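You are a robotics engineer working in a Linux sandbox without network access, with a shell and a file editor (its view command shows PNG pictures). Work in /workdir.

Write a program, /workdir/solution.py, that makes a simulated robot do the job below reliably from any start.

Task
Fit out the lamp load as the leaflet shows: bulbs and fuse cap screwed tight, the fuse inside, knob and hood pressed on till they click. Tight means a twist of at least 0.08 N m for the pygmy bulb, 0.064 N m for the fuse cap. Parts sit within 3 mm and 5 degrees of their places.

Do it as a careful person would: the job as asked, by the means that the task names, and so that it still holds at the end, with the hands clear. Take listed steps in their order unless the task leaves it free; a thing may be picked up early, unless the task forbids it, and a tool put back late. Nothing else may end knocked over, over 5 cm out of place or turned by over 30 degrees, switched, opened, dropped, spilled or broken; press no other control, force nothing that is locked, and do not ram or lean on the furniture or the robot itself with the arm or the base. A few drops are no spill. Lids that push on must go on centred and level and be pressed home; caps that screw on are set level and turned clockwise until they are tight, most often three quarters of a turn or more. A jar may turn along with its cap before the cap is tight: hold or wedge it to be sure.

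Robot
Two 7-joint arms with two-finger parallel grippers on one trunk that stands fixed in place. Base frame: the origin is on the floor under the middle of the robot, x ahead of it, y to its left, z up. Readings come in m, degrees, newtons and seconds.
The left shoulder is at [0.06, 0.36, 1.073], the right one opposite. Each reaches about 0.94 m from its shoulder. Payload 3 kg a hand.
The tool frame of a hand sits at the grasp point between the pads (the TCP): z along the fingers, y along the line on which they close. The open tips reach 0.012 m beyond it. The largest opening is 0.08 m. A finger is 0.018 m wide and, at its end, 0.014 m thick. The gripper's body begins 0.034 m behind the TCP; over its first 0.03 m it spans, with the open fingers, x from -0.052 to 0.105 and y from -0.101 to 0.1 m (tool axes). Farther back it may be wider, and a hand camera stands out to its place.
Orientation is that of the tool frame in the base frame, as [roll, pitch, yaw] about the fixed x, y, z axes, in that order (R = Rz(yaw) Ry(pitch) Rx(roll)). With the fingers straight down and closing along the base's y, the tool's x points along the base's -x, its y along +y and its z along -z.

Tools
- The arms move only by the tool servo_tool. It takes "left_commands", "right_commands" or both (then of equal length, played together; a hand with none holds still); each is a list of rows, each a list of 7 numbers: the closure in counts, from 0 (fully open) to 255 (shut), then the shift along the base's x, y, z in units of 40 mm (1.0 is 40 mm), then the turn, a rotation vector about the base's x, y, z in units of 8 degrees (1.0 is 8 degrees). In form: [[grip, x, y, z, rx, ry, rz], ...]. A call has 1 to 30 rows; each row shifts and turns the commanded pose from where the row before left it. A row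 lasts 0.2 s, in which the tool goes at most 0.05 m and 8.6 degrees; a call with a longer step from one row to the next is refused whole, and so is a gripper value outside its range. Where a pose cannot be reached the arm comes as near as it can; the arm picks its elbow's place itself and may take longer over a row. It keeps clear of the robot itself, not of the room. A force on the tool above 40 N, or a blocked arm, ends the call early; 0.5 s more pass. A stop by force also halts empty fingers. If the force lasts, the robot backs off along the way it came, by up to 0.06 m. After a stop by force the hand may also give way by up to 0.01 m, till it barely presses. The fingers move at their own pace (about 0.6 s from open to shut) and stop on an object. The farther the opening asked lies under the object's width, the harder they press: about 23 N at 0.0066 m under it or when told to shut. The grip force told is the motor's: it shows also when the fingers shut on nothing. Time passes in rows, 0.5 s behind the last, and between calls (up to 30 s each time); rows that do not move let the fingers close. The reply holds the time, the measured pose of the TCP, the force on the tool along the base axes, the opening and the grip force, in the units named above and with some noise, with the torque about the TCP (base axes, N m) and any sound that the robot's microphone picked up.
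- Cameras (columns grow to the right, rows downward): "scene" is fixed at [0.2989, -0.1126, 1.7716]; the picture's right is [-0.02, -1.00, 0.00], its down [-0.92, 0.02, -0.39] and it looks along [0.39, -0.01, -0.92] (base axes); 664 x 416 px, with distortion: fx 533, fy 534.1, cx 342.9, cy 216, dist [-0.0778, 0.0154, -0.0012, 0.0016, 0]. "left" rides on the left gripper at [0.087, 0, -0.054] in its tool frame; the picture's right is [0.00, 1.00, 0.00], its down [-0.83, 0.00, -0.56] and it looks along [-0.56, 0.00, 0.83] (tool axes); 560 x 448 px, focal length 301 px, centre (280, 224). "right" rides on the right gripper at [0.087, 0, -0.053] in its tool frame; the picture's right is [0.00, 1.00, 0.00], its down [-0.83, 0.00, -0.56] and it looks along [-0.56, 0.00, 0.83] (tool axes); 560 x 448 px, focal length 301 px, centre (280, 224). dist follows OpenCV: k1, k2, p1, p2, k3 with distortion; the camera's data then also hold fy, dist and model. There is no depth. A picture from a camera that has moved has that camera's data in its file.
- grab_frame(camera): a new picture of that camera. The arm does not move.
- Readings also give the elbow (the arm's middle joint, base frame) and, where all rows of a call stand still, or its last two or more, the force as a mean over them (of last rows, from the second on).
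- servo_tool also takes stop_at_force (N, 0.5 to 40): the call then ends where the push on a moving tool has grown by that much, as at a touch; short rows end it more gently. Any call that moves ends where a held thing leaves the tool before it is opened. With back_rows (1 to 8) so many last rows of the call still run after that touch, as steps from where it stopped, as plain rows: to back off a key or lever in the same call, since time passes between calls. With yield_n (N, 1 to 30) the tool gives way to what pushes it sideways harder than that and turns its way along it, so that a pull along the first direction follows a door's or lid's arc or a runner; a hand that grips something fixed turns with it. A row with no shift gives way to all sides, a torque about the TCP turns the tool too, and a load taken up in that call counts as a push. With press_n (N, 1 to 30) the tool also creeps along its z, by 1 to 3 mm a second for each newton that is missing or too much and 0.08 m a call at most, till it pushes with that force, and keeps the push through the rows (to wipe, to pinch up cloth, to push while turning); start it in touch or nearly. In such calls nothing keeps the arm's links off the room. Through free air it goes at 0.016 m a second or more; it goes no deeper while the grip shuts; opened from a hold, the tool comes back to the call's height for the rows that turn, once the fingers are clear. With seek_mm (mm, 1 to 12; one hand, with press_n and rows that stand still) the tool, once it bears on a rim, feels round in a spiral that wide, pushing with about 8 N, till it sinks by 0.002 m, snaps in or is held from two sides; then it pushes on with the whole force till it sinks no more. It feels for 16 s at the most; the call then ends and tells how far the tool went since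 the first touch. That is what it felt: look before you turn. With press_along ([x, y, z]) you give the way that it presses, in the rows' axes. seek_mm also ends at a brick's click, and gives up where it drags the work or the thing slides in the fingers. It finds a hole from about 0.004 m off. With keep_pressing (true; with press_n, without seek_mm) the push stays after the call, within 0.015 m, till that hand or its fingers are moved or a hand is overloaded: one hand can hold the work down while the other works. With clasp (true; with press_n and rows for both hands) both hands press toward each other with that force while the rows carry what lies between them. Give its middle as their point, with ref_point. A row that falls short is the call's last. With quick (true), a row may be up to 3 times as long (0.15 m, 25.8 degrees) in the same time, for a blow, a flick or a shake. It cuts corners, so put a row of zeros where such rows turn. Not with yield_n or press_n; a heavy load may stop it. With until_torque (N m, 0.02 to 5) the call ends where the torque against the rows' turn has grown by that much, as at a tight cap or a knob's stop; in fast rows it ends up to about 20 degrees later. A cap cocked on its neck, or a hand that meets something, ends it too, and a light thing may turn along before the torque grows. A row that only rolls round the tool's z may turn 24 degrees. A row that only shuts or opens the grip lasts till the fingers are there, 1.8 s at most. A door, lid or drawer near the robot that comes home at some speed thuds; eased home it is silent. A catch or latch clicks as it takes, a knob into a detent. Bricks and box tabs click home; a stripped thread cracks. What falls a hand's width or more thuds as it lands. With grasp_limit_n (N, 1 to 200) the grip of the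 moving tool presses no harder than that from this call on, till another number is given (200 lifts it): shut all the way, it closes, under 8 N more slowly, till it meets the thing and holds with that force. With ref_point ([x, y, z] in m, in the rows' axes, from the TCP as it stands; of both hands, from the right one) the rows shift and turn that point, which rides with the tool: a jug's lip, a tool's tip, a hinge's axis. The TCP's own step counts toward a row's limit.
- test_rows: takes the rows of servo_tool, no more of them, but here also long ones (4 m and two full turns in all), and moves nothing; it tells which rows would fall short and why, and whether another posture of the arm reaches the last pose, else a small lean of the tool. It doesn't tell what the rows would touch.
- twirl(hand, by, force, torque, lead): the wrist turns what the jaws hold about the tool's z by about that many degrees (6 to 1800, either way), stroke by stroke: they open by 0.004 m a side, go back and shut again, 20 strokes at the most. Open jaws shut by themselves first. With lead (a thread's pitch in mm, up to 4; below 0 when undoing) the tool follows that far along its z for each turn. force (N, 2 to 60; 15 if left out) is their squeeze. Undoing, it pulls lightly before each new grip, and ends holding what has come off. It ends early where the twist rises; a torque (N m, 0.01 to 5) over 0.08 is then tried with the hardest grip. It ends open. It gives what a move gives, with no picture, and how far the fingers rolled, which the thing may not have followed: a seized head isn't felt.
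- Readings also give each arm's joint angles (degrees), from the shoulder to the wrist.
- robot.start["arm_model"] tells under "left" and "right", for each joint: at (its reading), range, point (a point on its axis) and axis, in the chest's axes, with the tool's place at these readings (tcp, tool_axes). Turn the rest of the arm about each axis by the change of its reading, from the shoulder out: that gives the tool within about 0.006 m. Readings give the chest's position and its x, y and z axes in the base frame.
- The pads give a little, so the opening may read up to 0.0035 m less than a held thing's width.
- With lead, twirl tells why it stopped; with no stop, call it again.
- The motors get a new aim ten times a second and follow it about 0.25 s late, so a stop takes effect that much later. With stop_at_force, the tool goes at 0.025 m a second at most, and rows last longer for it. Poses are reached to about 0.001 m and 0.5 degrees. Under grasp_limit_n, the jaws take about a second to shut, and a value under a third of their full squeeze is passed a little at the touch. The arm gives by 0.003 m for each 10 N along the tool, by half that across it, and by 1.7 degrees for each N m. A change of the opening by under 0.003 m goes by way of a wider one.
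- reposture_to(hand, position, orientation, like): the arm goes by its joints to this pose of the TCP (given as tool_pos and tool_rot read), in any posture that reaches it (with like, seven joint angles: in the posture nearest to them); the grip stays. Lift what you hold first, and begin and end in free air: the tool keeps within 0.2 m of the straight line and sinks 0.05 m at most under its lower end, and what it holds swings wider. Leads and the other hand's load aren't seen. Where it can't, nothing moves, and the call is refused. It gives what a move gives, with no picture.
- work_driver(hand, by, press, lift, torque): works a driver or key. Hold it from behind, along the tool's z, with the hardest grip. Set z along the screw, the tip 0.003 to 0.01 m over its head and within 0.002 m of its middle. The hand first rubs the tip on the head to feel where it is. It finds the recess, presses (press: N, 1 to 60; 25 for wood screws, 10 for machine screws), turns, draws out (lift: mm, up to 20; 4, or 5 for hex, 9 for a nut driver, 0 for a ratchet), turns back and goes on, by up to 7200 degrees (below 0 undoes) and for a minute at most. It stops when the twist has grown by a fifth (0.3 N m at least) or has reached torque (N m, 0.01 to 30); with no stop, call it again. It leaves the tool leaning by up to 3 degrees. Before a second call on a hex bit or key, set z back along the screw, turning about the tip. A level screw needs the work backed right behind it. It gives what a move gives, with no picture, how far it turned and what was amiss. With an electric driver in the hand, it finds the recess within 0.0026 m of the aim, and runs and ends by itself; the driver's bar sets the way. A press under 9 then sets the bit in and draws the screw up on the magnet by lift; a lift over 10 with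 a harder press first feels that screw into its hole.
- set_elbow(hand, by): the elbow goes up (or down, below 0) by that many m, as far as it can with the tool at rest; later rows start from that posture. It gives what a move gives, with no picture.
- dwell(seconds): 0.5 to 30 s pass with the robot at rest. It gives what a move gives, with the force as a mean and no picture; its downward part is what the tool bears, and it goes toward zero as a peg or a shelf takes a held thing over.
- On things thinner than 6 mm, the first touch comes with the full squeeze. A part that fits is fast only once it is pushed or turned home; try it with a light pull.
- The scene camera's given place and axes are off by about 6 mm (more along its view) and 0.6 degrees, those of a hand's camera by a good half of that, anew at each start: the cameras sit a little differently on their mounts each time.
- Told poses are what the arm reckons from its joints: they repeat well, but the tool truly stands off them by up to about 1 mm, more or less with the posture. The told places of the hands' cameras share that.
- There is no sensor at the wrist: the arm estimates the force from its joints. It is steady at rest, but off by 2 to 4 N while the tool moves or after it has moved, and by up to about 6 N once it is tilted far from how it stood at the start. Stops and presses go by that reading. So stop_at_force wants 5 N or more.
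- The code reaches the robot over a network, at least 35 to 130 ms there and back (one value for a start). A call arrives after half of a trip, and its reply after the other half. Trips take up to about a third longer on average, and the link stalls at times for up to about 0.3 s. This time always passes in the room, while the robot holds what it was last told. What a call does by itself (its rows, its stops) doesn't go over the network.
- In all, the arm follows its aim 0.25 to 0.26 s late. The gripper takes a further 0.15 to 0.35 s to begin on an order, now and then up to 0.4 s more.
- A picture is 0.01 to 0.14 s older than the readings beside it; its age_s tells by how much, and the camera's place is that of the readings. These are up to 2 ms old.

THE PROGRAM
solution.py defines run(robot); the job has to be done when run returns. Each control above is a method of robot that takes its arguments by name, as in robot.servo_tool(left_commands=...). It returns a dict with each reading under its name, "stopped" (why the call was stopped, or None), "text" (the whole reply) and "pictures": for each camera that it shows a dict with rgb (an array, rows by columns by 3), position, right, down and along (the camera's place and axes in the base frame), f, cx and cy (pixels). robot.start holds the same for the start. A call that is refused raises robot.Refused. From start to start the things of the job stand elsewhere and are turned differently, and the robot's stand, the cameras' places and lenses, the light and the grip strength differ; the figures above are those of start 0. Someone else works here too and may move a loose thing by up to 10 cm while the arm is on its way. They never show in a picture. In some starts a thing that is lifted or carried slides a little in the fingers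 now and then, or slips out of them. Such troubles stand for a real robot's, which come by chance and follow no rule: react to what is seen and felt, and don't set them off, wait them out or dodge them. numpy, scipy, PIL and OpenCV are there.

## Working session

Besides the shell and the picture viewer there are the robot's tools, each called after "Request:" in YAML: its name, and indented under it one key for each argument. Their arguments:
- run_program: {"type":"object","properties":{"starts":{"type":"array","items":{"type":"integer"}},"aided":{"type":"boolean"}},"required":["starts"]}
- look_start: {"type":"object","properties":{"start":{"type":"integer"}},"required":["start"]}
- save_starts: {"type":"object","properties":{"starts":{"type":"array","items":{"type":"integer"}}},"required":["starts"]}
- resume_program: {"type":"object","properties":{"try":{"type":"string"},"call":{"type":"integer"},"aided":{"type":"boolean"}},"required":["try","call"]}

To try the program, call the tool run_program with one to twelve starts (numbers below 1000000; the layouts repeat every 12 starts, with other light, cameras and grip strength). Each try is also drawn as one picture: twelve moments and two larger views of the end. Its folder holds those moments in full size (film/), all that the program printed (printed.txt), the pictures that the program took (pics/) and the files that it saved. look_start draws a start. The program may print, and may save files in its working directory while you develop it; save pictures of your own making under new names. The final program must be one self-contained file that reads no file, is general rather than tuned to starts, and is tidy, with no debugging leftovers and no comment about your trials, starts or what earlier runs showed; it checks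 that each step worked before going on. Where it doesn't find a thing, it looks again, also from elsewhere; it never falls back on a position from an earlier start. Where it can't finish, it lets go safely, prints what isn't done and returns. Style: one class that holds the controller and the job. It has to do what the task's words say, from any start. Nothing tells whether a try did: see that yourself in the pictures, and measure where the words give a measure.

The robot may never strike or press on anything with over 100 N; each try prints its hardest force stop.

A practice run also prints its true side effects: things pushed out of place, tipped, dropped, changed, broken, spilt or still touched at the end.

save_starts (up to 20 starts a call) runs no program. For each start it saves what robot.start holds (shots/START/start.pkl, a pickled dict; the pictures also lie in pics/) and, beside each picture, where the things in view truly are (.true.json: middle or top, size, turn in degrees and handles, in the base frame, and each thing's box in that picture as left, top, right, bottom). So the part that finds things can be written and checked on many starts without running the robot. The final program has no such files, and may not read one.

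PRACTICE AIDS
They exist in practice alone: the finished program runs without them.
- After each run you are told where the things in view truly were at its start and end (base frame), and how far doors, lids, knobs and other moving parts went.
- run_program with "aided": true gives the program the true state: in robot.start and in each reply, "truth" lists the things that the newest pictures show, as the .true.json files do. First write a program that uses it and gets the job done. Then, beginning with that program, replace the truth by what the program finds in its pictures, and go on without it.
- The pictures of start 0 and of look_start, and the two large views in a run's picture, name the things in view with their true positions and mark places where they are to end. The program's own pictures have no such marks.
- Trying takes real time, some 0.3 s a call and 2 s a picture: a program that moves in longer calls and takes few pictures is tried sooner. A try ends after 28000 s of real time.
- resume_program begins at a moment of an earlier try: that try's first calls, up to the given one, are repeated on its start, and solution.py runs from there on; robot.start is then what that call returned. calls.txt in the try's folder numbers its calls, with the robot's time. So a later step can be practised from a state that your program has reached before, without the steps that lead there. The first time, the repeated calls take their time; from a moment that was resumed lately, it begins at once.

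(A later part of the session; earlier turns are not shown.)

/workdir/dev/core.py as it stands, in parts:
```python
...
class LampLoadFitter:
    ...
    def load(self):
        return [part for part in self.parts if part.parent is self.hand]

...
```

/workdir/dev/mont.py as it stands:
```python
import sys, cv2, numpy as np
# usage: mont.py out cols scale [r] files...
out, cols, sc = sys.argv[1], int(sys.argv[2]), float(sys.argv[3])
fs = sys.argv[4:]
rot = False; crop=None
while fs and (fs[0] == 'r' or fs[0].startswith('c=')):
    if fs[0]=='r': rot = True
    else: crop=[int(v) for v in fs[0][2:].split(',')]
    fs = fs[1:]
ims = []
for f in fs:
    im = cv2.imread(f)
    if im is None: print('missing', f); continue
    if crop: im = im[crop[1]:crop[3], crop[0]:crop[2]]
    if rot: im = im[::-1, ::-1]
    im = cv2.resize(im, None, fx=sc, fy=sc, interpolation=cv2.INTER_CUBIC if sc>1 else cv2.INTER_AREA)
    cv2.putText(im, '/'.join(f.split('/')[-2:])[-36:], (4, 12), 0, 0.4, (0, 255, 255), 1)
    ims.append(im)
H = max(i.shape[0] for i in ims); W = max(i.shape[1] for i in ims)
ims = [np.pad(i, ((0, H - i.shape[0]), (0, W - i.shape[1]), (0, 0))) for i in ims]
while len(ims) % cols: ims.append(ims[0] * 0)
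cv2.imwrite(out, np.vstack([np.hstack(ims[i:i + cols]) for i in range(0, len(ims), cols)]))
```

View /tmp/m311.png

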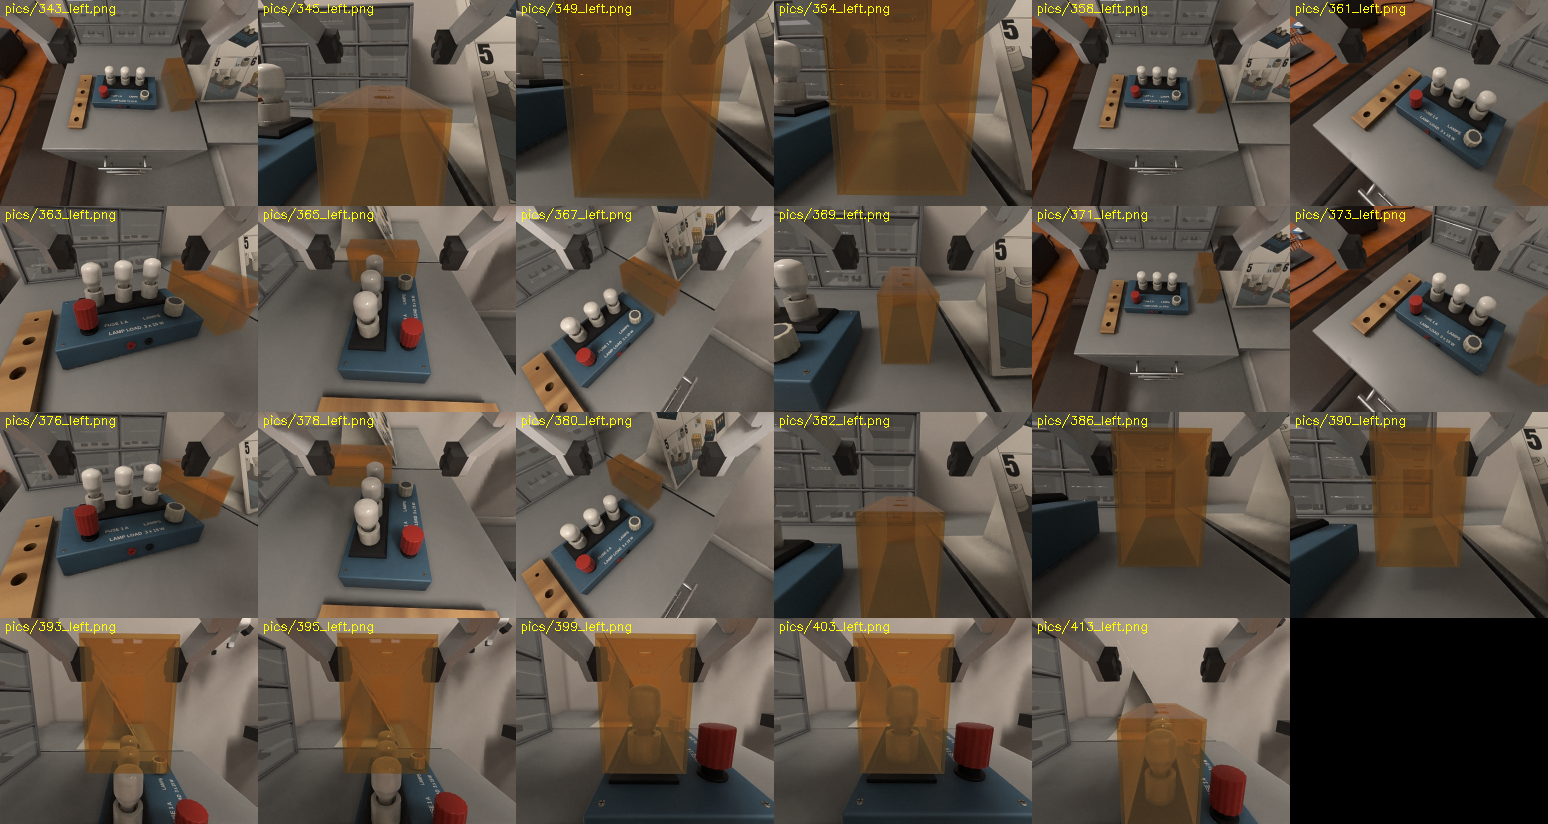

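View /tmp/m306.png

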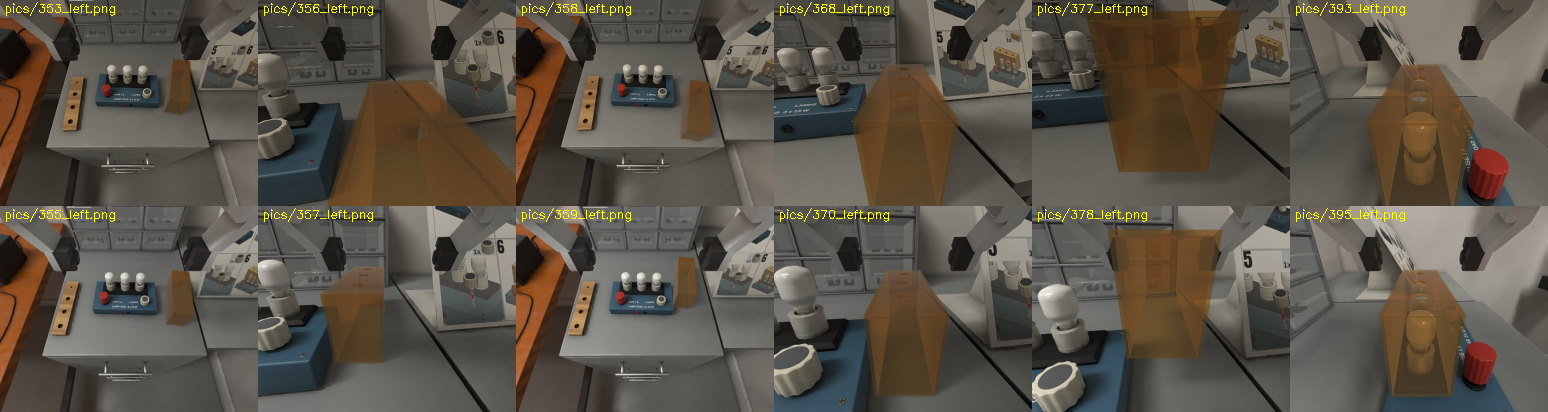

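```bash
cd /workdir/runs; ls 050_start311/film; grep -n -i "left the\|leaves\|slip\|thud\|stopped" 047_start103/log.txt | cut -c1-220 | tail -8; n=$(grep -n -i "left the\|leaves\|slip\|thud" 047_start103/log.txt | head -1 | cut -d: -f1); sed -n "$((n-4)),$((n+6))p" 047_start103/log.txt | cut -c1-220; cd ../dev; python3 mont.py /tmp/m.png 3 0.9 r ../runs/050_start311/pics/{343,354,358}_left.png; for n in 349 354 358; do python3 -c "
import json;j=json.load(open('../runs/050_start311/pics/${n}_left.json'));print($n,j['position'],j['along'])"; done
```

```text
00_0s.png
01_51s.png
02_74s.png
03_122s.png
04_157s.png
05_198s.png
06_248s.png
07_310s.png
08_389s.png
09_535s.png
10_660s.png
11_806s.png
68:   #31 80s servo8 {'stop_at_force': 7} (817.3 15.9 839.5) 20/26 F -1.2 1.7 0.7 Mz -0.02 E(346 210 1120) w25.2 14.5 off -0.3 -0.3 0.6|0.1 0.2 -0.2 ["stopped in row 8 (left hand): the force on the tool changed by as muc
104:   #62 178s servo5 {'until_torque': 0.1} (817.1 16.0 831.8) 20/21 F 0.4 2.9 0.1 Mz -0.09 E(341 202 1124) w25.2 14.7 off 0.5 0.3 -0.3|-0.1 -0.3 39.5 ['stopped in row 2 (left hand): the torque grew by the amount asked;
190:   #120 314s servo5 {'until_torque': 0.1} (817.6 103.2 832.9) 20/4 F -2.8 1.8 0.1 Mz -0.04 E(340 237 1186) w25.2 15.2 off -0.7 -0.2 0.6|0.1 -0.4 15.4 ['stopped in row 5 (left hand): the torque grew by the amount aske
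241:   #148 357s servo8 {'stop_at_force': 7} (817.8 59.6 839.8) 20/-41 F 0.2 1.3 0.0 Mz 0.05 E(358 271 1173) w25.2 15.1 off -0.1 0.2 0.6|0.2 0.3 -0.2 ["stopped in row 8 (left hand): the force on the tool changed by as mu
297:   #199 483s servo5 {'until_torque': 0.1} (818.2 59.5 833.2) 20/-62 F 3.2 0.1 0.2 Mz -0.09 E(371 298 1152) w25.2 14.9 off 0.2 -0.7 0.9|-0.3 -0.3 17.6 ['stopped in row 5 (left hand): the torque grew by the amount aske
428:   #283 644s servo5 {'until_torque': 0.08} (768.6 121.0 811.2) 20/23 F -1.2 0.8 -0.5 Mz 0.02 E(314 207 1210) w23.2 19.4 off 0.2 0.9 0.2|-0.2 0.0 38.8 ['stopped in row 2 (left hand): the torque grew by the amount aske
516:   #333 712s servo19  (794.6 -47.2 900.5) 30/-28 F -0.7 3.7 0.8 Mz -0.32 E(329 222 1195) w0.0 24.3 off -23.7 -133.3 -23.2|0.2 -0.6 64.5 ['stopped in row 8 (left hand): the held thing left the tool; the commanded pose
555:   #355 769s servo20  (784.8 -48.4 907.7) 30/-26 F 0.4 1.7 0.9 Mz -0.29 E(330 235 1207) w0.0 24.4 off -32.6 -134.2 -16.5|-0.1 -0.6 66.6 ['stopped in row 8 (left hand): the held thing left the tool; the commanded pose
   #331 709s servo3  (786.4 -85.8 832.7) 30/-11 F -0.6 1.1 -1.7 Mz -0.08 E(321 173 1134) w52.9 30.8 off -0.2 0.4 -0.6|0.0 0.1 -0.3 
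   #332 grab_frame
 track_in_hand hood -> True 0.99/200 1.00/200 (811.0 -90.4 763.3) h-10.5 t0.2 inhand (12.9 0.1 72.8) h-0.2 t150.1 err(1.1 -0.5 -0.7) true yaw -11.0 tilt 0 rel(23.6 -4.0 -28.9) 
>> set_in hood #332 709s wall 1179
   #333 712s servo19  (794.6 -47.2 900.5) 30/-28 F -0.7 3.7 0.8 Mz -0.32 E(329 222 1195) w0.0 24.3 off -23.7 -133.3 -23.2|0.2 -0.6 64.5 ['stopped in row 8 (left hand): the held thing left the tool; the commanded pose is 
>> set_in hood #333 712s wall 1183
>> survey hood #333 712s wall 1183
   #334 715s servo14  (624.7 48.6 1061.4) -6/0 F -1.0 1.8 -1.6 Mz -0.03 E(226 273 1340) w80.1 0.0 off -1.9 -1.4 -3.8|-0.1 0.5 0.1 
   #335 717s servo7  (626.4 49.8 1065.6) -5/0 F 1.3 1.4 -1.5 Mz -0.03 E(226 273 1341) w80.1 0.0 off -0.2 -0.2 0.4|0.3 0.1 0.1 
   #336 grab_frame
 track case -> True 0.92/273 0.92/273 (795.2 62.0 739.2) h-2.3 t0.0  err(1.2 1.0 1.0) true yaw -92.0 tilt 0 
349 [0.6895, -0.1127, 0.785] [0.9768, 0.104, -0.1874]
354 [0.6871, -0.1106, 0.8091] [0.9776, 0.0957, -0.1875]
358 [0.5451, 0.0493, 1.1258] [0.4904, -0.0028, -0.8715]
```

View /tmp/m.png

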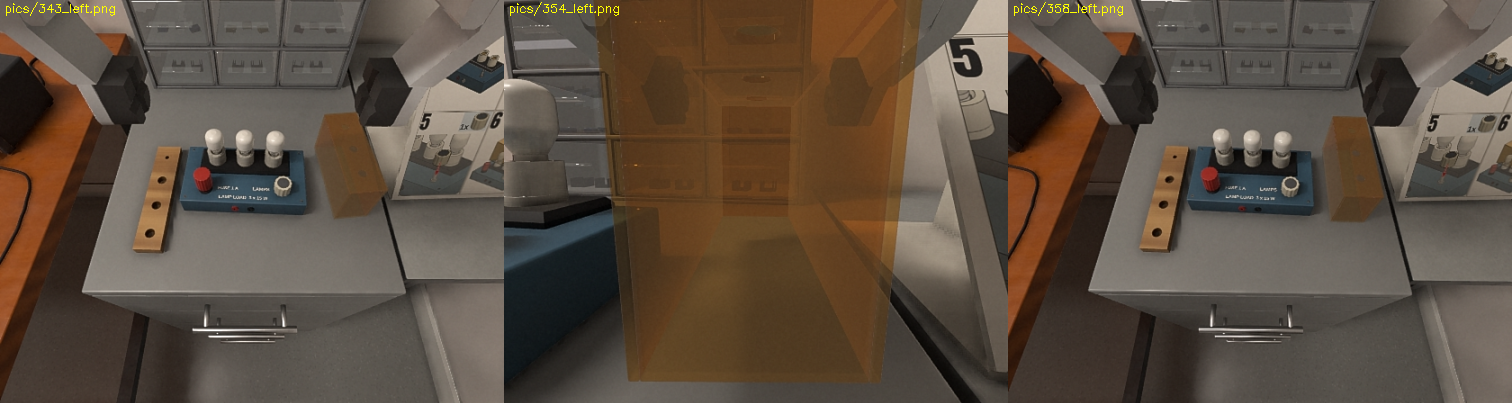

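```bash
cd /workdir; cmp solution.py runs/050_start311/solution.py && echo "same file as the last batch"; grep -n "^import\|^from\|^class \|open(\|truth\|print(\|imwrite\|pickle" solution.py; grep -n -i "#.*\(trial\|start [0-9]\|run [0-9]\|debug\|todo\)" solution.py; wc -l solution.py
```

```text
same file as the last batch
8:from itertools import product
9:from operator import itemgetter
10:from types import SimpleNamespace as Record
12:import cv2
13:import numpy as np
14:from numpy.linalg import inv, norm
15:from scipy.ndimage import maximum_filter1d
16:from scipy.optimize import least_squares
17:from scipy.spatial import ConvexHull, cKDTree
18:from scipy.spatial.transform import Rotation
459:class LampLoadFitter:
1241:            print(f'Stopped: {trouble}. Not done:', ', '.join(part.name for part in self.parts if not part.done))
1245 solution.py
```

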